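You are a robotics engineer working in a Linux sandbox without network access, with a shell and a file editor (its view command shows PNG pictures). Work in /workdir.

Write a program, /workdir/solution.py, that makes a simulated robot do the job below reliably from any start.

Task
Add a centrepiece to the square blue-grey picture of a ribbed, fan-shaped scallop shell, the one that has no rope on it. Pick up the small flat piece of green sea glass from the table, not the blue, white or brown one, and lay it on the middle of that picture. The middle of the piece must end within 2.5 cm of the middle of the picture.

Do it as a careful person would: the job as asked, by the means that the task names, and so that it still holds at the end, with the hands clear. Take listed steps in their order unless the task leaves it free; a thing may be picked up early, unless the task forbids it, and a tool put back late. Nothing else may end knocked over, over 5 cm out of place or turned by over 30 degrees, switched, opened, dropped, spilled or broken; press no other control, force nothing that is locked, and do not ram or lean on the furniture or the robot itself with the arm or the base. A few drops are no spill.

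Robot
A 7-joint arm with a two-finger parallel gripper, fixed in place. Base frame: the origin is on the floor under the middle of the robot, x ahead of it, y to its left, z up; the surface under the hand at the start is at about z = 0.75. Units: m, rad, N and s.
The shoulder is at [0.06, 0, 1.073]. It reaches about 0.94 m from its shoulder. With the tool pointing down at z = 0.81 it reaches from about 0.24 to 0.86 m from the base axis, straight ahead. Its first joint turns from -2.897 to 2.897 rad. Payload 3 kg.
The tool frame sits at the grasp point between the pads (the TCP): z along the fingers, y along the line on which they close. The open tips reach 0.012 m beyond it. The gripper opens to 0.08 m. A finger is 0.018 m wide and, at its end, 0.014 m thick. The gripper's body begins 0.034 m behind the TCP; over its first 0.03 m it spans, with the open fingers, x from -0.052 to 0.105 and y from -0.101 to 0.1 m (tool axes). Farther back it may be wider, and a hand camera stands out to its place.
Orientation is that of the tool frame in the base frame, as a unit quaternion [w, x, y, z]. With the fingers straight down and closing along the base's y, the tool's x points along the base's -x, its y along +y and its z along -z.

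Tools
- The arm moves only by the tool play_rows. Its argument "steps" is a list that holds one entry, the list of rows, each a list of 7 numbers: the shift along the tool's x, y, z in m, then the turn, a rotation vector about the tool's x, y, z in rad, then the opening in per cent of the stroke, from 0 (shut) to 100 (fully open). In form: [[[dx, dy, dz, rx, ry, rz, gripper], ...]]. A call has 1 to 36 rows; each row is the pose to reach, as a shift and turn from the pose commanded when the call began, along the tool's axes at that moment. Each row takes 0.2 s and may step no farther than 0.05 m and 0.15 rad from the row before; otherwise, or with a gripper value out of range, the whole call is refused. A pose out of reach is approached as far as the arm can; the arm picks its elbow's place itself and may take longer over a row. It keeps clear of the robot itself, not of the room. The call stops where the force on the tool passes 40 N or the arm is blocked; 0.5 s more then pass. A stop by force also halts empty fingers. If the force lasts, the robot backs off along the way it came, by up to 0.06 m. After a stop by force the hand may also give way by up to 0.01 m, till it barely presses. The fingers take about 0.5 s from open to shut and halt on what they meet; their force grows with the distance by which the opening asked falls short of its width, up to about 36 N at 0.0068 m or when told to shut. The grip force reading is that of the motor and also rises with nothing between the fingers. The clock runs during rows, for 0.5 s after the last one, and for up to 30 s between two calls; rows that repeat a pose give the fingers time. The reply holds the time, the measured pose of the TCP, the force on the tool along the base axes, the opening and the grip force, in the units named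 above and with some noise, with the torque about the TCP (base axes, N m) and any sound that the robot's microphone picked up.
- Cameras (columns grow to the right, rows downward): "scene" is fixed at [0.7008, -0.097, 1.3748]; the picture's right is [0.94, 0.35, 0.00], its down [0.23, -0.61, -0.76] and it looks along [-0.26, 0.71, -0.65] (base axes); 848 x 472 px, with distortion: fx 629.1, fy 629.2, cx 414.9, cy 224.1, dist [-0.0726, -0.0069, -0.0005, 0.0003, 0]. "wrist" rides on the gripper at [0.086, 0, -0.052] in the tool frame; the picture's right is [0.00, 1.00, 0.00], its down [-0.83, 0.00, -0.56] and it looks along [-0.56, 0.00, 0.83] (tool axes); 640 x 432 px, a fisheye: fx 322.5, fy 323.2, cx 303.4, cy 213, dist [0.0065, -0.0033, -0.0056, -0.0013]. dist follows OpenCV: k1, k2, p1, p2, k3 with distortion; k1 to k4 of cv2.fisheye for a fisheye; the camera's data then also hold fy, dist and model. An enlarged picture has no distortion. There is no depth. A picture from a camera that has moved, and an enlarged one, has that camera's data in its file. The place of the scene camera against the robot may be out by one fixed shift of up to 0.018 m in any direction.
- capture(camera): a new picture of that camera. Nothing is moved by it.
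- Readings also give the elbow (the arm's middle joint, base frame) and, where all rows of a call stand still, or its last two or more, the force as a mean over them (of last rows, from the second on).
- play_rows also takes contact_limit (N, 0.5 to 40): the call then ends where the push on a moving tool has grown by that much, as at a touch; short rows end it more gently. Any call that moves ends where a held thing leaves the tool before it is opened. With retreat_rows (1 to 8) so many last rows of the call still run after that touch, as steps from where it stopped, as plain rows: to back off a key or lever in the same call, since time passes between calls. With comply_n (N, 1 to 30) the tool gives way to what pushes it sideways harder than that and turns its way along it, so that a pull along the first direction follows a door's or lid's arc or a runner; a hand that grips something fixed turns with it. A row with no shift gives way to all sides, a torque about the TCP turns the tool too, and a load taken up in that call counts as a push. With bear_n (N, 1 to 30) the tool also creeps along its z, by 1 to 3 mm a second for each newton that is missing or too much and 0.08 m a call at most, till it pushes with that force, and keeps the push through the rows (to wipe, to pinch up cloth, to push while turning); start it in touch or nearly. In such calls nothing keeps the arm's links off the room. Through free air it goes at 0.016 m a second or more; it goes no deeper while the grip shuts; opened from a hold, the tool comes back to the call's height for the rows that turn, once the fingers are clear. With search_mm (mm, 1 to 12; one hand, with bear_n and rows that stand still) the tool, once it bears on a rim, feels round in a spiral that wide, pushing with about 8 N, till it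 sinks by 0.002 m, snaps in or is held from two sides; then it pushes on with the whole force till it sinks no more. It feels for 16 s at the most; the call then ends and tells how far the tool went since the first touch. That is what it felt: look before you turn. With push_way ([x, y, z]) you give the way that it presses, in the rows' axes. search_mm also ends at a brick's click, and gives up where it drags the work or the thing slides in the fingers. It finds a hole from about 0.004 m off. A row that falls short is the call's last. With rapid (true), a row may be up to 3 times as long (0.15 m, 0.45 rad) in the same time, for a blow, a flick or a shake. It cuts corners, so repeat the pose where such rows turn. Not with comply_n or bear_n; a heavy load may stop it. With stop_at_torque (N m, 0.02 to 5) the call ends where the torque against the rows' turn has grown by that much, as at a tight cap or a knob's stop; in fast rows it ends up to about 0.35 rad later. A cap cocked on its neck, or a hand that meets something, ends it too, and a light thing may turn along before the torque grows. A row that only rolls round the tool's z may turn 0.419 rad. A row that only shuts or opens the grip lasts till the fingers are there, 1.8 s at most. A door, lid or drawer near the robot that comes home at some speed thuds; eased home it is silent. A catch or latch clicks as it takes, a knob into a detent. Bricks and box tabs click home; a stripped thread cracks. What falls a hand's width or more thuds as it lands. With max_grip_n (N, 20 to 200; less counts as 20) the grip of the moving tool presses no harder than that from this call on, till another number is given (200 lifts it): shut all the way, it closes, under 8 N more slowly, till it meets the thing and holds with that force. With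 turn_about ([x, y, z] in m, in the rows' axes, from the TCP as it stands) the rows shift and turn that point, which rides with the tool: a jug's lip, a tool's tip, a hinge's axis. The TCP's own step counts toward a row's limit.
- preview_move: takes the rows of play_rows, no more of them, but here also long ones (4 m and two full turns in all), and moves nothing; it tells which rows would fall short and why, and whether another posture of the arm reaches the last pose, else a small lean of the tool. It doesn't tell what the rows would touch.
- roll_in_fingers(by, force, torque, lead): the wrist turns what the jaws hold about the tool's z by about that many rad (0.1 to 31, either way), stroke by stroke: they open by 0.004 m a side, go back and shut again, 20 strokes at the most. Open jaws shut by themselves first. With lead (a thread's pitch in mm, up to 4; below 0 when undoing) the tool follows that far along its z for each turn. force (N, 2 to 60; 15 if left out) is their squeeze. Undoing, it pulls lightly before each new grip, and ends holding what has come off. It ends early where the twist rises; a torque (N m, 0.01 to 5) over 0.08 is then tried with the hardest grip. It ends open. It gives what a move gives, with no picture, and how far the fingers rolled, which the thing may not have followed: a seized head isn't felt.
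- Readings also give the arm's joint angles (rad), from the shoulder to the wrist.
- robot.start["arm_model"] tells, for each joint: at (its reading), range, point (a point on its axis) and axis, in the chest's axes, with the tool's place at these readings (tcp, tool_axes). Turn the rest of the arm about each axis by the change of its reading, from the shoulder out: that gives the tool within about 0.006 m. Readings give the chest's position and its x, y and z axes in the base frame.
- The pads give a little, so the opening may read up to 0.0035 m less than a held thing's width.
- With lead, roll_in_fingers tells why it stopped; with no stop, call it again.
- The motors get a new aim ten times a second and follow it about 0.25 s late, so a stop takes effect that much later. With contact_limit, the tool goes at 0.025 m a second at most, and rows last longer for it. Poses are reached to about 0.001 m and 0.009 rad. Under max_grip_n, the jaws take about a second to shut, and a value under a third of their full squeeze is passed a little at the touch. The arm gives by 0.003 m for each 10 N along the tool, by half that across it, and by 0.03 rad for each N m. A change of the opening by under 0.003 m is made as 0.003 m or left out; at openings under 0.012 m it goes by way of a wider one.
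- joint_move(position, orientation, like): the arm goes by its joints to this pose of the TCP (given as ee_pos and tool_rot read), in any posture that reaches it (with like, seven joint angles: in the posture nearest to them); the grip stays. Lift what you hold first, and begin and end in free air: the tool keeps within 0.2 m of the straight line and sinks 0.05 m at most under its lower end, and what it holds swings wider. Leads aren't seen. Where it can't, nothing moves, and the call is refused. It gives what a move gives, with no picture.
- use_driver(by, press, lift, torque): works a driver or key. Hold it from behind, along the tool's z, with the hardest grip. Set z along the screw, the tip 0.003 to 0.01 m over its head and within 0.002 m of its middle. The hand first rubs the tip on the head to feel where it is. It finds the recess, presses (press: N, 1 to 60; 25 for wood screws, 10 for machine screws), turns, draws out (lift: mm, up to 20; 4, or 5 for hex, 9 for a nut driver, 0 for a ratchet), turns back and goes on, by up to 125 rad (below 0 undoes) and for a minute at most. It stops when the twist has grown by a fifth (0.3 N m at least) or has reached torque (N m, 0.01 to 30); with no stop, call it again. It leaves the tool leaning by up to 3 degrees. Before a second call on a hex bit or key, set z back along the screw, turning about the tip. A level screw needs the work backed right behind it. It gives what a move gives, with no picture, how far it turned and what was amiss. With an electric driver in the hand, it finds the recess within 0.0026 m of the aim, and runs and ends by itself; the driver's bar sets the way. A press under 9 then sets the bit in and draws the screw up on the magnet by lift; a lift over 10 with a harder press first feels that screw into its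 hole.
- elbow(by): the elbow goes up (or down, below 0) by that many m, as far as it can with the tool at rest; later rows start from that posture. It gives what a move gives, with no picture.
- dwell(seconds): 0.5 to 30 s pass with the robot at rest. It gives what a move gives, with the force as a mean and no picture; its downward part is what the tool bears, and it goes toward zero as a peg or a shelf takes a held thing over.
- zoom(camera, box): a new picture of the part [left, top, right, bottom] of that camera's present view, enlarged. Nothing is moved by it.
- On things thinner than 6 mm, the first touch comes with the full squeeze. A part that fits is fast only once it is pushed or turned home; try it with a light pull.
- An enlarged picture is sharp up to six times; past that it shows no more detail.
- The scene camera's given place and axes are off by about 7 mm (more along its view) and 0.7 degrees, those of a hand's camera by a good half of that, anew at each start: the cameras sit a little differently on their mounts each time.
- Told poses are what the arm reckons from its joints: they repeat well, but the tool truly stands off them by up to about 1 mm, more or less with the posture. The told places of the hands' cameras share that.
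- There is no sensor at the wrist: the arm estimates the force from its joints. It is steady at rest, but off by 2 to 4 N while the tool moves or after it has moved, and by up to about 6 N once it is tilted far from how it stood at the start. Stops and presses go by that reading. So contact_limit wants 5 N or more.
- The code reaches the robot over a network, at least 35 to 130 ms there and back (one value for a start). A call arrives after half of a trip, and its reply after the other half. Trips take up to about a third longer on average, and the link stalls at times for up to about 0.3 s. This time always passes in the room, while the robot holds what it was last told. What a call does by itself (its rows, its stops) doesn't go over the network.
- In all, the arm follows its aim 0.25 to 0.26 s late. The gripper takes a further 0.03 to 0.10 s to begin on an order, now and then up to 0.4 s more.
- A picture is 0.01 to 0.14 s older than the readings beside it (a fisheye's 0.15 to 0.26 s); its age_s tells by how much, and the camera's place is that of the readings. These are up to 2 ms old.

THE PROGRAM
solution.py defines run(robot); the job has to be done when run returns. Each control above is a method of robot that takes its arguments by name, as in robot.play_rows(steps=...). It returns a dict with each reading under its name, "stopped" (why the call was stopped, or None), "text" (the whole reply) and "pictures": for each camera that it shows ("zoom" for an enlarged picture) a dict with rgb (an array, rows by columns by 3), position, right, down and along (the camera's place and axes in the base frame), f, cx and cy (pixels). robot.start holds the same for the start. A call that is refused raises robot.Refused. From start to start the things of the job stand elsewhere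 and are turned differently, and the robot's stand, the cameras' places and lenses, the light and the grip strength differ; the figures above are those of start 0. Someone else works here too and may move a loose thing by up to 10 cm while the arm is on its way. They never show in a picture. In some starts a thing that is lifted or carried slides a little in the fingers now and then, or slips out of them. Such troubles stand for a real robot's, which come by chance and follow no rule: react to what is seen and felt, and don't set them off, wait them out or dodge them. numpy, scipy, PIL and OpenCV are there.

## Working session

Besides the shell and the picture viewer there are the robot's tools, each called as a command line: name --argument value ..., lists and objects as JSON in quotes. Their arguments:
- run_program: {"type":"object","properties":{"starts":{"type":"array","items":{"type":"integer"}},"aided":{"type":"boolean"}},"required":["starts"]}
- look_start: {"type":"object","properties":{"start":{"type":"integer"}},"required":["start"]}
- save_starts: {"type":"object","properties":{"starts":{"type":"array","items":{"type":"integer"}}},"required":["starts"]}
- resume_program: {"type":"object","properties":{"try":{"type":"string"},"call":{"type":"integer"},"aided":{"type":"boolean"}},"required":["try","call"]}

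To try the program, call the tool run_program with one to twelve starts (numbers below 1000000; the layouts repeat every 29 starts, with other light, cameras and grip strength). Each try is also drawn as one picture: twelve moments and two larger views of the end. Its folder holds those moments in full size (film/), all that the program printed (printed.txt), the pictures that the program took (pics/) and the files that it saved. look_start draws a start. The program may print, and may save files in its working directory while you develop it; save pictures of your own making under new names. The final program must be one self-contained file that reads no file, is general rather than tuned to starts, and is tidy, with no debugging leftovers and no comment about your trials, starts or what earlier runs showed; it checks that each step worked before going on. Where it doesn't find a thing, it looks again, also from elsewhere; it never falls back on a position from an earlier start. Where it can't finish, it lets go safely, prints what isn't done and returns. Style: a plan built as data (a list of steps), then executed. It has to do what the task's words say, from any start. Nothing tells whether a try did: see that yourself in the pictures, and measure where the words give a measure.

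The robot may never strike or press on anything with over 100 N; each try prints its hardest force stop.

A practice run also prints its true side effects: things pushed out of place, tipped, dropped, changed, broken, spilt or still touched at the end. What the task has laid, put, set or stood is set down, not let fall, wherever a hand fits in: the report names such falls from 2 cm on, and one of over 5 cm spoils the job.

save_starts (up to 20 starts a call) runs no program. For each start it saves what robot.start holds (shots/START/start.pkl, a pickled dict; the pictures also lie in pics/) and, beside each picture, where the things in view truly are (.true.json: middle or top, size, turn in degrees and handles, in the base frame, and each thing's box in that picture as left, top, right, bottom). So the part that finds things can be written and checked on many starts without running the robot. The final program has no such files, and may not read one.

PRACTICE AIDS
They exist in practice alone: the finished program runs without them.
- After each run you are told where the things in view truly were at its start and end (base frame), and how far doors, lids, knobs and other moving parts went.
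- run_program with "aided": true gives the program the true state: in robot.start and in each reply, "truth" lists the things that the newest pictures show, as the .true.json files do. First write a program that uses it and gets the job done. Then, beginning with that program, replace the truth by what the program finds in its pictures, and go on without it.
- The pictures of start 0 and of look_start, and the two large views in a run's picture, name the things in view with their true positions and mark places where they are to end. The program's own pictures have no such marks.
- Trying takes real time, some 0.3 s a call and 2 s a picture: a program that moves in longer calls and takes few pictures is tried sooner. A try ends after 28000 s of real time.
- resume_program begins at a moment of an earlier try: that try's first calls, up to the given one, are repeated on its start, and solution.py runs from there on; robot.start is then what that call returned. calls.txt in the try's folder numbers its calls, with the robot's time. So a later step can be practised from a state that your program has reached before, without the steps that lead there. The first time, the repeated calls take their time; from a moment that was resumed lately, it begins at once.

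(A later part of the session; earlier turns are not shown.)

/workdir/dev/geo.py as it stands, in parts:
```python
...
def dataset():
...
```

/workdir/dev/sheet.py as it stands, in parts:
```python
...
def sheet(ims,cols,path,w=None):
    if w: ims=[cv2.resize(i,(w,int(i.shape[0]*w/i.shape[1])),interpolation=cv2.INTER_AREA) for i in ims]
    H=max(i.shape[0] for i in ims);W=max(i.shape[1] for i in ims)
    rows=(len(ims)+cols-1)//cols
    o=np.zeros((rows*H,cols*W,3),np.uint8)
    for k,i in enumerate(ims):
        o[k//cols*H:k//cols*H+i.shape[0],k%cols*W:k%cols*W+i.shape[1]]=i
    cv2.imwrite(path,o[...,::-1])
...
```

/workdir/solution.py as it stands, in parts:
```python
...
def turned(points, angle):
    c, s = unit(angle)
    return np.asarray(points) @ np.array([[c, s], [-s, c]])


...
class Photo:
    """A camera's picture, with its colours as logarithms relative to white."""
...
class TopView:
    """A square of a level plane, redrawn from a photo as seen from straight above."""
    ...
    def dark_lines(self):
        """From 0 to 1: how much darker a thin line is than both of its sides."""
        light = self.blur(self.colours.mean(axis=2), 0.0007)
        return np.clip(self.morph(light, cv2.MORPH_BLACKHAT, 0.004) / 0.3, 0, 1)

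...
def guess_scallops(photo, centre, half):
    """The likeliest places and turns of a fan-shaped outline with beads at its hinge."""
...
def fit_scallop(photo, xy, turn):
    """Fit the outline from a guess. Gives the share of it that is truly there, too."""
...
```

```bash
                  for zone in (HINGE_BEADS, BARE_FAN))
    if abs(fit[3]) > 1.6 or hinge < fan + 0.15:
        present = 0.0
    return present, Scallop(placed(np.zeros(2), fit), turn + 0.1 * fit[2], 1 + 0.1 * fit[3])


def find_scallop(photo, centre, half):
    """The scallop picture within half of centre, or None."""
    fits = [fit_scallop(photo, *guess) for guess in guess_scallops(photo, centre, half)]
    present, scallop = max(fits, key=lambda fit: fit[0])
    return scallop if present > 0.62 else None


def is_green(colours):
    """Green as the glass is: blue glass and teal beads hold more blue, and the beads are dark."""
    over_red, over_blue = colours[..., 1] - colours[..., 0], colours[..., 1] - colours[..., 2]
    return ((over_red > 0.17) & (over_blue > 0.07) & (over_blue > 0.22 * over_red)
            & (over_blue < 0.4) & (colours[..., 1] > -0.9))


def find_glass(photo, centre, half, z=TABLE_Z + GLASS_THICKNESS / 2):
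    """The smooth green blobs of the glass's size within half of centre, best first."""
    view = TopView(photo, centre, half, z, float(np.clip(half / 300, 0.0005, 0.0015)))
    colours = view.blur(view.colours, 0.0005)
    green = is_green(colours)
    glint = (colours[..., 1] > -0.25) & (colours[..., 1] - colours[..., 0] > 0.06)
    glint &= view.morph(green.astype(np.uint8), cv2.MORPH_CLOSE, 0.004) > 0
    mask = ndimage.binary_fill_holes(green | glint).astype(np.uint8)
    mask = view.morph(mask, cv2.MORPH_OPEN, 0.0035)
    speckle = np.abs(colours[..., 1] - view.blur(colours[..., 1], 0.002))
    found = []
    for middle, outline, filled in view.blobs(mask):
        sides = cv2.minAreaRect((1000 * outline).astype(np.float32))[1]
        width, length = 0.001 * np.sort(sides) + view.cell
        rim = middle + 1.5 * outline
        inside = middle + np.concatenate([share * outline for share in (0.2, 0.45, 0.7)])
        misfit = (abs(np.log(length / GLASS_LENGTH)) + abs(np.log(width / GLASS_WIDTH))
                  + 2 * (1 - filled) + 5 * np.median(view.sample(speckle, inside))
                  + view.sample(mask, rim).mean())
        whole = view.sample(view.shown.astype(np.float32), middle + 1.1 * outline).min() > 0.5
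        if whole and misfit < 1.0:
            found.append(Glass(middle, z, outline, misfit))
    return sorted(found, key=lambda glass: glass.misfit)


def find_cups(photo, finger_pads):
    """The middles of black things of a cup's size, which stand taller than the rest."""
    view = TopView(photo, photo.position, 0.4, CUP_Z - 0.01, 0.002)
    black = (view.colours.max(axis=2) < -1.1) & (view.colours[..., 0] - view.colours[..., 2] < 0.3)
    mask = view.morph(black.astype(np.uint8), cv2.MORPH_CLOSE, 0.004)
    cups = []
    for middle, outline, _ in view.blobs(view.morph(mask, cv2.MORPH_OPEN, 0.012)):
        ray = np.append(middle, CUP_Z - 0.01) - photo.position
        off_pads = np.cross(finger_pads - photo.position, ray / np.linalg.norm(ray))
        whole = view.sample(view.shown.astype(np.float32), middle + 1.2 * outline).min() > 0.5
        if (whole and 0.018 < np.hypot(*outline.T).max() < 0.06
                and np.linalg.norm(off_pads, axis=1).min() > 0.02):
            cups.append(middle)
    return cups


def clutter_round(photo, glass):
    """A top view round the glass, and in it the edges of things that fingers could land on."""
    view = TopView(photo, glass.xy, 0.06, glass.z, 0.0005)
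    colours = view.blur(view.colours, 0.001)
    edges = view.morph(colours, cv2.MORPH_GRADIENT, 0.0015).max(axis=2) > 0.16
    wood = (colours[..., 0] - colours[..., 2] > 0.4).astype(np.uint8)
    wood = view.morph(view.morph(wood, cv2.MORPH_OPEN, 0.009), cv2.MORPH_DILATE, 0.007)
    itself = np.zeros_like(wood)
    corners = (glass.xy + glass.outline - view.origin) / view.cell
    cv2.fillConvexPoly(itself, np.round(corners).astype(np.int32), 1)
    itself = view.morph(itself, cv2.MORPH_DILATE, 0.006)
    return view, (edges & (wood == 0) & (itself == 0)).astype(np.float32)


def triangulate(photos, sightings):
    """The point nearest to the rays through the sightings, and by how much they miss it."""
    rays = [np.append(s.xy, s.z) - photo.position for photo, s in zip(photos, sightings)]
    across = [np.eye(3) - np.outer(ray, ray) / (ray @ ray) for ray in rays]
    point = np.linalg.lstsq(sum(across), sum(a @ p.position for a, p in zip(across, photos)),
                            rcond=None)[0]
    return point, max(np.linalg.norm(a @ (point - p.position)) for a, p in zip(across, photos))


# ------------------------------------------------------- choosing a grasp

def hand_underside(opening):
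    """Points, in the tool frame, under the gripper's body, its cameras and its fingers."""
    body = np.concatenate([grid(np.linspace(-0.03, 0.03, 4), np.linspace(-0.1, 0.1, 11)),
                           grid([-0.052, 0.07, 0.09, 0.105], [-0.018, 0.0, 0.018])])
    reach = opening / 2 + FINGER_THICKNESS
    tips = grid([-FINGER_WIDTH / 2, FINGER_WIDTH / 2], [-reach, reach])
    return np.c_[body, np.full(len(body), -0.034)], np.c_[tips, np.full(len(tips), TIP)]


def grasp_pose(glass, twist, lean, aside):
    """The pose with the fingertips down beside the glass.

    The hand leans about the line on which it closes, so that both tips stay level,
    and then takes the glass nearer to the low corner of the pads.
    """
    forward = unit(bearing(glass.xy) + twist)
    pose = make_pose(glass.xy, 0.0, twist, lean * forward)
    towards_low_corner = np.clip(0.02 * lean, -0.004, 0.004)
    pose[:2] -= rotation(pose).apply([towards_low_corner + aside, 0, TIP - 0.003])[:2]
    pose[2] = glass.z - GLASS_THICKNESS / 2 + tip_depth(pose)
    return pose


def choose_grasp(glass, clutter, cups, failed):
    """The best grasp: across the narrow way, upright, in reach and clear of other things.

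    failed lists the yaws of grasps that have gone wrong at this place.
    """
    options = []
    for twist in np.arange(*TWIST_RANGE, 0.08):
        yaw = bearing(glass.xy) + twist
        outline = turned(glass.outline, -yaw)
        width = np.ptp(outline[:, 1])
        opening = width + 0.012
        outer = opening / 2 + FINGER_THICKNESS + 0.002
        swept = grid(np.linspace(-0.010, 0.010, 9), np.linspace(-outer, outer, 41))
        body, tips = hand_underside(opening)
        base_cost = ((width - GLASS_WIDTH) / 0.009 + 0.08 * abs(twist - 0.3)
                     + sum(1.5 * np.cos(yaw - other) ** 8 for other in failed))
        for lean in np.sign(np.cos(twist)) * np.arange(0, 0.46, 0.05):
            for aside in (0.0, -0.004, 0.004) if lean == 0 else (0.0,):
                pose = grasp_pose(glass, twist, lean, aside)
                spare = spare_reach(pose)
                points = pose[:3] + rotation(pose).apply(np.concatenate([body, tips]))
                if spare < 0.002 or points[:len(body), 2].min() < FLAT_THINGS_Z:
                    continue
                footprint = glass.xy + turned(swept + (aside, 0), yaw)
                blocked = min(view.sample(edges, footprint).mean() for view, edges in clutter)
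                over_cup = max((np.max((CUP_Z + 0.004 - points[:, 2]).clip(0, 0.01) * (
                    np.hypot(*(points[:, :2] - cup).T) < CUP_RADIUS + 0.012)) for cup in cups),
                    default=0.0)
                cost = (base_cost + 4 * abs(lean) + 60 * abs(aside) + 80 * max(0, 0.014 - spare)
                        + min(2.5, 40 * blocked) + 3 * blocked + 300 * over_cup)
                options.append((cost, twist, lean, aside, opening))
            if spare > 0.014:
                break
    return min(options)[1:] if options else None


# ---------------------------------------------------------------- the hand

class Hand:
    """Moves the arm by poses, works the gripper and takes photos."""

    def __init__(self, robot):
        self.robot = robot
        self.state = robot.start
        self.opening = STROKE
        self.camera_shift = np.zeros(3)  # how far the hand's camera sits off, in the tool frame

    @property
    def rotation(self):
        w, x, y, z = self.state["tool_rot"]
        return Rotation.from_quat([x, y, z, w])

    @property
    def pose(self):
        position, along = self.state["ee_pos"], self.rotation.apply([0, 0, 1])
        lean = along[:2] * np.arccos(np.clip(-along[2], -1, 1)) / max(np.hypot(*along[:2]), 1e-9)
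        upright = Rotation.from_rotvec([-lean[1], lean[0], 0]) * self.rotation
        forward = upright.apply([-1, 0, 0])
        lowest = np.mean(TWIST_RANGE) - np.pi
        twist = np.arctan2(forward[1], forward[0]) - bearing(position)
        return make_pose(position, position[2], (twist - lowest) % (2 * np.pi) + lowest, lean)

    @property
    def holding(self):
        return self.opening == 0 and self.state["opening"] > 0.004

    def in_base(self, points):
        return self.state["ee_pos"] + self.rotation.apply(points)

    def play(self, rows, **options):
        grip = 100 * self.opening / STROKE
        rows = [[float(value) for value in (*row, grip)] for row in rows]
        self.state = self.robot.play_rows(steps=[rows], **options)
        return self.state["stopped"]

    def move(self, target, step=0.035, **options):
        """Go straight to a pose. Gives the reason if the move was stopped."""
        start = self.pose
        change = target - start
        count = int(max(np.linalg.norm(change[:3]) / step, np.linalg.norm(change[3:]) / 0.12)) + 1
        path = [start + change * k / count for k in range(1, count + 1)] + [target]
        for first in range(0, len(path), 22):
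            origin, inverse = self.state["ee_pos"], self.rotation.inv()
            stopped = self.play([[*inverse.apply(pose[:3] - origin),
                                  *(inverse * rotation(pose)).as_rotvec()]
                                 for pose in path[first:first + 22]], **options)
            if stopped:
                return stopped
        return None

    def travel(self, target):
        """Go to a pose through free air: up first, then over, then down."""
        clear_z = max(target[2], LOOK_Z - 0.02)
        if self.pose[2] < clear_z - 0.025:
            self.move(at_height(self.pose, clear_z - 0.02))
        stopped = self.move(at_height(target, clear_z))
        if not stopped and target[2] < clear_z:
            stopped = self.move(target)
        if stopped:
            raise StepFailed(f"the arm was stopped on its way ({stopped})")

    def feel_down(self, pose):
        """Lower the hand gently till it touches; pose is where that is expected."""
        if self.pose[2] > pose[2] + 0.012:
            self.move(at_height(pose, pose[2] + 0.010), step=0.004, contact_limit=TOUCH_N)
        held = self.holding
        for _ in range(2):
            self.move(at_height(pose, pose[2] - 0.005), step=0.0012, contact_limit=TOUCH_N)
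            if self.pose[2] < pose[2] + 0.004 or self.holding != held:
                break

    def set_opening(self, opening):
        self.opening = min(opening, STROKE)
        self.play([np.zeros(6)] * 2, max_grip_n=GRIP_N)
        for _ in range(4):
            if abs(self.state["opening"] - self.opening) < 0.003 or (
                    opening == 0 and self.state["finger_force"] > 0.4 * GRIP_N):
                break
            self.play([np.zeros(6)] * 2)

    def photo(self, camera="wrist"):
        picture = self.robot.capture(camera=camera)["pictures"][camera]
        shift = self.rotation.apply(self.camera_shift) if camera == "wrist" else np.zeros(3)
        return Photo(picture, shift)

    def green_between_fingers(self):
        across = grid(np.linspace(-0.012, 0.012, 13), np.linspace(-0.007, 0.007, 8))
        points = self.in_base(np.c_[across, np.full(len(across), TIP - 0.004)])
        return is_green(self.photo().colours_at(points[None])[0]).mean() > 0.3


# ----------------------------------------------------------------- the job

class Job:
    """What is known so far, and the steps of the plan."""

    def __init__(self, robot):
        self.hand = Hand(robot)
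        self.first_photos = [Photo(picture) for picture in robot.start["pictures"].values()]
        scene = Photo(robot.start["pictures"]["scene"])
        drop = (TABLE_Z - scene.position[2]) / scene.axes[2, 2]
        self.work_area = (scene.position + drop * scene.axes[2])[:2]
        self.picture_xy = None
        self.glass_xy = None
        self.glass = None
        self.clutter = []
        self.cups = []
        self.grasp = None
        self.held_height = TIP     # from the tool's point down to the held glass's underside
        self.failed_grasps = []    # places and yaws
        self.false_glass = []      # places where a nearer look showed no glass
        self.laid = 0
        self.off_middle = None

    def look_at(self, xy, twist, z=LOOK_Z):
        self.hand.travel(within_reach(make_pose(xy, z, twist)))
        photo = self.hand.photo()
        side = self.hand.state["opening"] / 2 + 0.005
        self.cups += find_cups(photo, self.hand.in_base([[0, -side, 0], [0, side, 0]]))
        return photo

    def photos_to_search(self, last_seen):
        """Ever more photos: those at hand, then new ones from above several places."""
        if last_seen is None:
            yield from self.first_photos
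        else:
            yield self.look_at(last_seen, 0.0, LOOK_Z + 0.06)
        middle = self.work_area if last_seen is None else last_seen
        sideways = 0.2 * unit(bearing(self.work_area) + np.pi / 2)
        for place in (middle, self.work_area + sideways, self.work_area - sideways):
            for twist in (0.0, 1.5, 3.0, -1.4):
                yield self.look_at(place, twist, SEARCH_Z)
            yield self.hand.photo("scene")

    def sight_glass(self, near):
        """Look at the glass from two sides. Gives the photos and where it lies in each."""
        photos, sightings = [], []
        twists = (-0.5, 1.1)
        for twist in sorted(twists, key=lambda t: abs(bearing(near) + t - self.hand.pose[3])):
            photo = self.look_at(near, twist)
            found = find_glass(photo, near, 0.15)
            if not found:
                raise StepFailed("no green glass shows where it was expected")
            near = found[0].xy
            photos.append(photo)
            sightings.append(found[0])
        point, miss = triangulate(photos, sightings)
        self.glass_xy = near
        if miss > 0.003 or not -0.006 < point[2] - TABLE_Z < 0.045:
            return photos, None
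        z = TABLE_Z + GLASS_THICKNESS / 2 if point[2] < TABLE_Z + 0.008 else point[2]
        sightings = [find_glass(photo, point, 0.035, z) for photo in photos]
        return photos, [found[0] for found in sightings] if all(sightings) else None

    def find_picture(self):
        for photo in self.photos_to_search(self.picture_xy):
            scallop = find_scallop(photo, self.work_area, 0.7)
            if scallop:
                self.picture_xy = scallop.xy
                return
        raise StepFailed("the scallop picture was not found")

    def measure_picture(self):
        """Looks from three sides give the picture's middle and how the camera truly sits."""
        equations, places, rises = [], [], []
        for twist in (-0.9, 0.3, 1.5):
            photo = self.look_at(self.picture_xy, twist, LOOK_Z + 0.02)
            scallop = find_scallop(photo, self.picture_xy, 0.1)
            if not scallop:
                raise StepFailed("the scallop picture does not show from near by")
            foot, height = photo.position[:2], photo.position[2] - PICTURE_Z
            self.picture_xy = foot + (scallop.xy - foot) / scallop.scale
            equations.append(np.c_[np.eye(2), -self.hand.rotation.as_matrix()[:2, :2]])
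            places.append(self.picture_xy)
            rises.append(height * (1 / scallop.scale - 1))
        equations, places = np.concatenate(equations), np.concatenate(places)
        solution = np.linalg.lstsq(equations, places, rcond=None)[0]
        if np.abs(equations @ solution - places).max() > 0.003:
            raise StepFailed("the looks at the picture do not agree")
        self.picture_xy = solution[:2]
        self.hand.camera_shift += np.append(solution[2:], -np.mean(rises))

    def find_glass(self):
        for photo in self.photos_to_search(self.glass_xy):
            for glass in find_glass(photo, self.work_area, 0.7):
                in_reach = distance(glass.xy, SHOULDER[:2]) < 0.92
                if in_reach and sum(distance(glass.xy, xy) < 0.04 for xy in self.false_glass) < 2:
                    self.glass_xy = glass.xy
                    return
        raise StepFailed("the green sea glass was not found")

    def measure_glass(self):
        try:
            photos, sightings = self.sight_glass(self.glass_xy)
        except StepFailed:
            self.false_glass.append(self.glass_xy)
            raise
        if not sightings:
            raise StepFailed("the two looks at the glass do not agree")
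        middle = np.mean([glass.xy for glass in sightings], axis=0)
        self.glass = min(sightings, key=lambda glass: glass.misfit)._replace(xy=middle)
        self.glass_xy = middle
        self.clutter = [clutter_round(*pair) for pair in zip(photos, sightings)]

    def line_up(self):
        """Hover over the glass and see that it still lies as it was measured."""
        failed = [yaw for xy, yaw in self.failed_grasps if distance(xy, self.glass.xy) < 0.015]
        choice = choose_grasp(self.glass, self.clutter, self.cups, failed)
        if choice is None:
            raise StepFailed("the glass lies out of reach")
        twist, lean, aside, opening = choice
        pose = grasp_pose(self.glass, twist, lean, aside)
        self.hand.set_opening(opening)
        self.hand.travel(at_height(pose, pose[2] + HOVER))
        found = find_glass(self.hand.photo(), self.glass.xy, 0.15, self.glass.z)
        if found:
            self.glass_xy = found[0].xy
        if not found or distance(found[0].xy, self.glass.xy) > 0.005:
            raise StepFailed("the glass no longer lies where it was measured")
        middle = (found[0].xy + self.glass.xy) / 2
        self.grasp = Grasp(grasp_pose(self.glass._replace(xy=middle), twist, lean, aside), opening)

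    def grip(self):
        hand, pose = self.hand, self.grasp.pose
        self.failed_grasps.append((self.glass.xy, pose[3]))
        hand.feel_down(pose)
        on_table = self.glass.z < TABLE_Z + GLASS_THICKNESS
        if hand.pose[2] > pose[2] + (0.004 if on_table else 0.007):
            raise StepFailed("the fingers met something before they were down")
        if not hand.green_between_fingers():
            raise StepFailed("the glass is not between the fingers")
        hand.set_opening(0)
        if not 0.6 * GLASS_WIDTH < hand.state["opening"] < 1.15 * GLASS_LENGTH:
            hand.set_opening(self.grasp.opening)
            raise StepFailed("the fingers did not close on the glass")
        self.held_height = tip_depth(pose) + max(0.0, hand.pose[2] - pose[2])

    def carry_to(self, xy, z=CARRY_Z):
        """Carry the glass low over the table to a place, or higher where a cup is in the way."""
        hand = self.hand
        way = np.linspace(hand.pose[:2], xy, 30)
        if any(np.hypot(*(way - cup).T).min() < CUP_RADIUS + 0.04 for cup in self.cups):
            z = max(z, CUP_Z + 0.03)
        z = max(z, hand.pose[2])
        under_tool = hand.rotation.apply([0, 0, TIP - 0.003])[:2]
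        target = at_height(shifted_to(hand.pose, xy - under_tool), PICTURE_Z + self.held_height)
        target = within_reach(target, most_lean=0.3)
        stopped = None
        if hand.pose[2] < z - 0.003:
            stopped = hand.move(at_height(hand.pose, z), step=0.015)
        if not stopped and hand.holding:
            stopped = hand.move(at_height(target, z), step=0.025)
        self.glass_xy = hand.pose[:2]
        if not hand.holding:
            raise StepFailed("the glass slipped out of the fingers")
        if stopped:
            raise StepFailed(f"the arm was stopped while carrying ({stopped})")
        return target

    def carry(self):
        self.carry_to(self.picture_xy, max(CARRY_Z, self.hand.pose[2] + 0.02))
        self.failed_grasps.clear()

    def set_down(self):
        """See the picture once more, centre the glass over it and lower it till it rests."""
        hand = self.hand
        for z in (CARRY_Z, CARRY_Z, CARRY_Z + 0.05, LOOK_Z + 0.06, LOOK_Z + 0.06):
            self.carry_to(self.picture_xy, z)
            scallop = find_scallop(hand.photo(), self.picture_xy, 0.15)
            if scallop:
                moved = distance(scallop.xy, self.picture_xy) > 0.005
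                self.picture_xy = scallop.xy
                if not moved:
                    break
        else:
            raise StepFailed("the scallop picture is not under the hand")
        pose = self.carry_to(self.picture_xy)
        hand.feel_down(at_height(pose, pose[2] + 0.002))
        if not hand.holding:
            raise StepFailed("the glass slipped out of the fingers")
        if hand.pose[2] > pose[2] + 0.016:
            raise StepFailed("the hand met something above the picture")
        hand.set_opening(hand.state["opening"] + 0.014)
        self.laid += 1

    def check(self):
        """Measure, with the hand clear, how far the glass lies from the picture's middle."""
        photos, sightings = self.sight_glass(self.picture_xy)
        scallops = [find_scallop(photo, self.picture_xy, 0.15) for photo in photos]
        offsets = [distance(glass.xy, scallop.xy)
                   for glass, scallop in zip(sightings or [], scallops) if scallop]
        if not offsets:
            raise StepFailed("the glass could not be measured against the picture")
        self.picture_xy = [scallop for scallop in scallops if scallop][-1].xy
        self.off_middle = float(np.mean(offsets))
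        if self.off_middle > (0.6 if self.laid < 3 else 0.9) * GOAL_RADIUS:
            raise StepFailed(f"the glass lies {100 * self.off_middle:.1f} cm off the middle")

    def withdraw(self):
        """Put a held glass back where it was taken from, then lift the open hand clear."""
        hand = self.hand
        if hand.holding:
            hand.move(at_height(hand.pose, max(hand.pose[2], CARRY_Z)))
            hand.move(at_height(self.grasp.pose, hand.pose[2]), step=0.025)
            hand.feel_down(self.grasp.pose)
            hand.set_opening(self.grasp.opening)
        if hand.pose[2] < LOOK_Z - 0.01:
            hand.move(at_height(hand.pose, LOOK_Z))
        if hand.opening < STROKE:
            hand.set_opening(STROKE)


Step = namedtuple("Step", "name action retry_from")

PLAN = [
    Step("find the picture", Job.find_picture, None),
    Step("measure the picture", Job.measure_picture, "find the picture"),
    Step("find the glass", Job.find_glass, None),
    Step("measure the glass", Job.measure_glass, "find the glass"),
    Step("line up", Job.line_up, "find the glass"),
    Step("grip", Job.grip, "find the glass"),
    Step("carry", Job.carry, "find the glass"),
    Step("set down", Job.set_down, "find the picture"),
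    Step("check", Job.check, "find the glass"),
]
MOST_RETRIES = 14


def run(robot):
    job = Job(robot)
    names = [step.name for step in PLAN]
    index = retries = 0
    while index < len(PLAN):
        step = PLAN[index]
        try:
            step.action(job)
            index += 1
        except (StepFailed, robot.Refused) as trouble:
            print(f"{step.name}: {trouble}")
            job.withdraw()
            retries += 1
            if step.retry_from is None or retries > MOST_RETRIES:
                print("Not done: the green sea glass is not known to lie on the middle of the "
                      f"scallop picture. Steps left: {', '.join(names[index:])}.")
                return
            index = names.index(step.retry_from)
    job.withdraw()
    print(f"Done: the green sea glass lies {100 * job.off_middle:.1f} cm from the middle "
          "of the scallop picture.")
E
cat > dev/ev_scallop.py <<'E'
import sys,time;sys.path[:0]=['dev','.']
from geo import *;import solution as S
np.set_printoptions(precision=3,suppress=True,linewidth=200)
D=dataset();good=[];bad=[];t0=time.time()
for name,p,th,s in D[int(sys.argv[1])::int(sys.argv[2])]:
    ph=S.Photo(p);C=np.array(th['scallop canvas']['centre'][:2])
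    gs=S.guess_scallops(ph,[0.45,0.4],0.7)
    fits=[S.fit_scallop(ph,*g) for g in gs]
    ok=[(k,f) for k,f in enumerate(fits) if S.distance(f[1].xy,C)<0.04 and abs((f[1].turn+np.pi)%(2*np.pi)-np.pi)<0.1]
    no=[f[0] for k,f in enumerate(fits) if k not in [o[0] for o in ok]]
    vis=ph.project(np.c_[C+S.SCALLOP_CORNERS,np.full(31,0.767)])[2].mean()
    b=max(ok,key=lambda o:o[1][0]) if ok else None
    bad.append(max(no,default=0))
    if b is None or b[1][0]<0.75 or max(no,default=0)>0.45 or b[0]>1: print(name,'vis %.2f'%vis,b and (b[0],round(b[1][0],2),b[1][1].xy-C,round(b[1][1].scale,3)),'wrong',np.round(no,2))
    if b:good.append(b[1][0])
print(np.percentile(good,[0,10,50,90]),np.percentile(bad,[50,90,100]),time.time()-t0)
E
export OMP_NUM_THREADS=1; python3 dev/ev_scallop.py 0 4 > dev/o1 2>&1 & python3 dev/ev_scallop.py 1 4 > dev/o2 2>&1; wait; cat dev/o1 dev/o2
```

```text
70:scene vis 1.00 (0, np.float64(0.74), array([-0.   ,  0.003]), np.float64(0.995)) wrong [0.19 0.27 0.17 0.16]
1:pre vis 0.58 (2, 0.0, array([-0.011, -0.004]), np.float64(0.921)) wrong [0.   0.32 0.   0.  ]
3:v2 vis 0.00 None wrong [0.4  0.26 0.23 0.17 0.18]
5:v1 vis 0.00 None wrong [0.4  0.38 0.26 0.29 0.34]
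5:over vis 1.00 (0, np.float64(0.89), array([-0.003, -0.003]), np.float64(1.031)) wrong [0.36 0.28 0.24 0.51]
6:v0 vis 1.00 (0, np.float64(0.69), array([-0.   , -0.002]), np.float64(0.969)) wrong [0.18 0.23 0.15 0.14]
6:held vis 0.87 (0, np.float64(0.59), array([-0.002, -0.001]), np.float64(0.957)) wrong [0.14 0.18 0.1  0.27]
7:pre vis 0.61 None wrong [0.27 0.29 0.24 0.2  0.  ]
8:v2 vis 0.35 None wrong [0.19 0.   0.   0.23 0.2 ]
9:v1 vis 0.00 None wrong [0.4  0.36 0.25 0.25 0.4 ]
9:over vis 1.00 (0, np.float64(0.45), array([-0.001,  0.001]), np.float64(1.031)) wrong [0.41 0.24 0.27 0.24]
10:v0 vis 1.00 (0, np.float64(0.59), array([0.01 , 0.008]), np.float64(1.02)) wrong [0.22 0.22 0.19 0.17]
10:held vis 0.42 None wrong [0.28 0.18 0.09 0.13 0.  ]
11:pre vis 0.61 (0, 0.0, array([ 0.009, -0.011]), np.float64(0.924)) wrong [0.12 0.08 0.09 0.09]
11:v1 vis 0.58 None wrong [0.31 0.27 0.31 0.35 0.  ]
11:over vis 1.00 (0, np.float64(0.75), array([0.003, 0.   ]), np.float64(1.059)) wrong [0.46 0.28 0.29 0.28]
12:v0 vis 0.58 (0, np.float64(0.65), array([-0.006,  0.01 ]), np.float64(0.948)) wrong [0.24 0.2  0.17 0.09]
12:held vis 0.00 None wrong [0.   0.   0.   0.14 0.  ]
12:v2 vis 0.00 None wrong [0. 0. 0. 0. 0.]
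12:v0 vis 0.29 None wrong [0.13 0.08 0.09 0.07 0.07]
12:held vis 0.00 None wrong [0.26 0.12 0.   0.   0.  ]
13:high vis 1.00 (0, np.float64(0.56), array([ 0.001, -0.002]), np.float64(0.97)) wrong [0.47 0.33 0.3  0.24]
13:pre vis 0.00 None wrong [0.22 0.11 0.08 0.26 0.11]
13:held vis 0.94 (0, np.float64(0.71), array([0.005, 0.01 ]), np.float64(1.027)) wrong [0.23 0.32 0.13 0.22]
14:pre vis 0.42 None wrong [0.21 0.39 0.13 0.13 0.17]
14:v1 vis 0.48 None wrong [0.22 0.28 0.08 0.15 0.12]
14:pre vis 0.48 None wrong [0.22 0.16 0.16 0.07 0.  ]
[0.    0.598 0.935 0.989] [0.301 0.409 0.505] 76.83841872215271
0:wrist vis 1.00 (0, np.float64(0.6), array([ 0.002, -0.003]), np.float64(0.999)) wrong [0.12 0.12 0.24 0.05]
12:wrist vis 1.00 None wrong [0.12 0.27 0.05 0.08 0.08]
14:wrist vis 1.00 None wrong [0.48 0.27 0.15 0.27 0.22]
29:wrist vis 1.00 (0, np.float64(0.7), array([0.001, 0.003]), np.float64(1.0)) wrong [0.11 0.03 0.09 0.17]
31:wrist vis 1.00 (0, np.float64(0.53), array([-0.002,  0.004]), np.float64(0.991)) wrong [0.1  0.1  0.24 0.01]
37:wrist vis 1.00 (0, np.float64(0.65), array([-0.004,  0.004]), np.float64(0.999)) wrong [0.1  0.09 0.12 0.01]
43:wrist vis 1.00 (1, np.float64(0.35), array([-0.021, -0.004]), np.float64(0.87)) wrong [0.35 0.2  0.25 0.27]
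45:wrist vis 1.00 (0, np.float64(0.46), array([-0.005,  0.   ]), np.float64(0.975)) wrong [0.46 0.29 0.22 0.3 ]
58:wrist vis 1.00 (2, np.float64(0.62), array([-0.012, -0.012]), np.float64(0.951)) wrong [0.09 0.08 0.02 0.01]
60:wrist vis 1.00 (0, np.float64(0.67), array([-0.003, -0.003]), np.float64(0.978)) wrong [0.19 0.28 0.03 0.04]
62:wrist vis 1.00 (0, np.float64(0.63), array([-0.006,  0.   ]), np.float64(0.972)) wrong [0.13 0.11 0.34 0.03]
68:wrist vis 1.00 (0, np.float64(0.42), array([-0.019,  0.002]), np.float64(0.944)) wrong [0.35 0.29 0.31 0.25]
72:wrist vis 1.00 None wrong [0.14 0.36 0.13 0.18 0.32]
1:v0 vis 1.00 (0, np.float64(0.55), array([-0.014,  0.001]), np.float64(0.923)) wrong [0.   0.   0.25 0.31]
1:held vis 0.58 None wrong [0.   0.35 0.15 0.17 0.11]
3:pre vis 0.00 None wrong [0.28 0.27 0.28 0.22 0.23]
5:v2 vis 0.00 None wrong [0.39 0.45 0.23 0.27 0.31]
6:v1 vis 0.45 None wrong [0.35 0.29 0.44 0.34 0.3 ]
6:over vis 1.00 (0, np.float64(0.8), array([ 0.003, -0.003]), np.float64(0.98)) wrong [0.53 0.3  0.18 0.26]
7:v0 vis 1.00 (0, np.float64(0.52), array([-0.013,  0.004]), np.float64(0.941)) wrong [0.23 0.23 0.16 0.  ]
7:held vis 0.65 None wrong [0.18 0.13 0.09 0.13 0.11]
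8:pre vis 0.10 None wrong [0.08 0.13 0.19 0.   0.07]
9:v2 vis 0.00 None wrong [0.22 0.35 0.33 0.34 0.28]
9:end vis 1.00 None wrong [0.7  0.3  0.   0.23 0.3 ]
10:v1 vis 0.42 None wrong [0.28 0.33 0.28 0.22 0.3 ]
10:over vis 1.00 (1, np.float64(0.72), array([0.002, 0.001]), np.float64(1.077)) wrong [0.56 0.24 0.26 0.27]
11:v0 vis 1.00 (0, 0.0, array([ 0.005, -0.002]), np.float64(1.017)) wrong [0. 0. 0. 0.]
11:held vis 0.52 None wrong [0.13 0.09 0.08 0.12 0.  ]
11:v2 vis 1.00 (0, np.float64(0.48), array([ 0.004, -0.   ]), np.float64(1.0)) wrong [0.01 0.13 0.01 0.  ]
12:v1 vis 0.00 None wrong [0.23 0.27 0.19 0.3  0.32]
12:lost vis 0.00 None wrong [0.18 0.09 0.04 0.09 0.13]
12:pre vis 0.00 None wrong [0.08 0.   0.   0.   0.12]
12:v1 vis 0.00 None wrong [0.   0.01 0.01 0.   0.  ]
12:lost vis 0.00 None wrong [0.14 0.12 0.13 0.   0.17]
13:v0 vis 1.00 (0, np.float64(0.62), array([0.006, 0.001]), np.float64(0.978)) wrong [0.12 0.26 0.17 0.23]
13:held vis 0.00 None wrong [0.29 0.23 0.15 0.16 0.22]
14:held vis 0.29 None wrong [0.16 0.   0.22 0.   0.  ]
14:v2 vis 0.48 (3, np.float64(0.13), array([0.002, 0.031]), np.float64(0.981)) wrong [0.58 0.12 0.1  0.05]
14:held vis 0.42 (3, 0.0, array([0.   , 0.004]), np.float64(0.947)) wrong [0.5  0.3  0.36 0.22]
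[0.    0.441 0.79  0.957] [0.258 0.457 0.699] 75.62454438209534
```

```bash
cd /workdir; cat > dev/vis_scallop.py <<'E'
import sys,time;sys.path[:0]=['dev','.']
from geo import *;import solution as S;from sheet import sheet
D={}
for name,p,th,s in dataset():D.setdefault(name,(p,th))
ims=[]
for name in sys.argv[1:]:
    p,th=D[name];ph=S.Photo(p);C=np.array(th['scallop canvas']['centre'][:2])
    gs=S.guess_scallops(ph,C,0.1);fits=[S.fit_scallop(ph,*g) for g in gs]
    v=S.TopView(ph,C,0.125,0.767,0.001);a=(np.exp(v.colours)*200*v.shown[...,None]).clip(0,255).astype(np.uint8);b=np.dstack([(v.dark_lines()*255).astype(np.uint8)]*3)
    f=max(fits,key=lambda f:f[0]);sc=f[1]
    print(name,[(np.round(g[0]-C,3),round(np.degrees(g[1])),round(f[0],2),round(f[1].scale,2)) for g,f in zip(gs,fits)])
    for q in (sc.xy+sc.scale*S.turned(S.SCALLOP_CORNERS,sc.turn)-v.origin)/v.cell:cv2.circle(b,tuple(map(int,np.round(q))),1,(255,0,0),-1)
    ims+=[cv2.resize(np.hstack([a,b]),None,fx=1.25,fy=1.25)]
sheet(ims,3,'dev/a.png')
E
python3 dev/vis_scallop.py 9:end 9:over 10:over 13:high 10:v0 11:v0 11:v2 1:v0 6:over
```

```text
9:end [(array([-0.01,  0.01]), 20, np.float64(0.7), np.float64(1.01)), (array([0.034, 0.018]), 330, np.float64(0.3), np.float64(1.01)), (array([-0.018, -0.038]), 40, np.float64(0.32), np.float64(0.94)), (array([-0.006, -0.078]), 80, np.float64(0.35), np.float64(1.0)), (array([0.086, 0.006]), 280, np.float64(0.24), np.float64(0.96))]
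9:over [(array([ 0.002, -0.002]), 0, np.float64(0.46), np.float64(1.03)), (array([-0.014, -0.042]), 50, np.float64(0.32), np.float64(0.95)), (array([0.07, 0.01]), 290, np.float64(0.26), np.float64(0.96)), (array([-0.01 , -0.074]), 80, np.float64(0.28), np.float64(0.99)), (array([ 0.106, -0.026]), 250, np.float64(0.22), np.float64(1.02))]
10:over [(array([-0.01 ,  0.006]), 40, np.float64(0.56), np.float64(0.98)), (array([-0.006, -0.002]), 350, np.float64(0.72), np.float64(1.08)), (array([ 0.046, -0.07 ]), 150, np.float64(0.24), np.float64(1.01)), (array([0.054, 0.054]), 310, np.float64(0.26), np.float64(0.99)), (array([0.03, 0.05]), 330, np.float64(0.27), np.float64(0.99))]
13:high [(array([ 0.002, -0.002]), 0, np.float64(0.56), np.float64(0.97)), (array([0.006, 0.002]), 240, 0.0, np.float64(1.01)), (array([-0.014, -0.034]), 50, np.float64(0.25), np.float64(1.05)), (array([-0.002, -0.006]), 170, 0.0, np.float64(0.99)), (array([ 0.002, -0.106]), 110, np.float64(0.22), np.float64(0.93))]
10:v0 [(array([0.006, 0.01 ]), 0, np.float64(0.59), np.float64(1.02)), (array([ 0.066, -0.094]), 180, np.float64(0.22), np.float64(0.95)), (array([ 0.086, -0.086]), 200, np.float64(0.2), np.float64(0.95)), (array([ 0.098, -0.01 ]), 260, np.float64(0.23), np.float64(0.99)), (array([ 0.014, -0.098]), 110, np.float64(0.22), np.float64(0.86))]
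11:v0 [(array([ 0.002, -0.002]), 0, 0.0, np.float64(1.02)), (array([-0.002,  0.006]), 40, 0.0, np.float64(0.97)), (array([-0.134,  0.09 ]), 260, np.float64(0.06), np.float64(0.9)), (array([-0.166,  0.122]), 300, np.float64(0.01), np.float64(1.08)), (array([-0.15,  0.01]), 180, np.float64(0.09), np.float64(1.0))]
11:v2 [(array([ 0.002, -0.006]), 350, np.float64(0.53), np.float64(1.01)), (array([-0.046, -0.062]), 50, np.float64(0.18), np.float64(0.99)), (array([ 0.034, -0.006]), 310, np.float64(0.32), np.float64(0.92)), (array([-0.014, -0.126]), 120, np.float64(0.22), np.float64(0.9)), (array([-0.022, -0.106]), 100, np.float64(0.24), np.float64(0.88))]
1:v0 [(array([-0.01 , -0.006]), 350, 0.0, np.float64(0.98)), (array([-0.022, -0.006]), 50, 0.0, np.float64(0.97)), (array([-0.018, -0.018]), 300, 0.0, np.float64(1.0)), (array([0.074, 0.006]), 270, np.float64(0.25), np.float64(0.9)), (array([-0.006,  0.002]), 240, 0.0, np.float64(0.98))]
6:over [(array([ 0.002, -0.002]), 0, np.float64(0.78), np.float64(0.98)), (array([-0.014, -0.014]), 80, np.float64(0.52), np.float64(1.01)), (array([-0.018, -0.058]), 60, np.float64(0.27), np.float64(1.06)), (array([ 0.062, -0.038]), 170, np.float64(0.22), np.float64(1.03)), (array([-0.026,  0.022]), 50, np.float64(0.34), np.float64(0.89))]
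```

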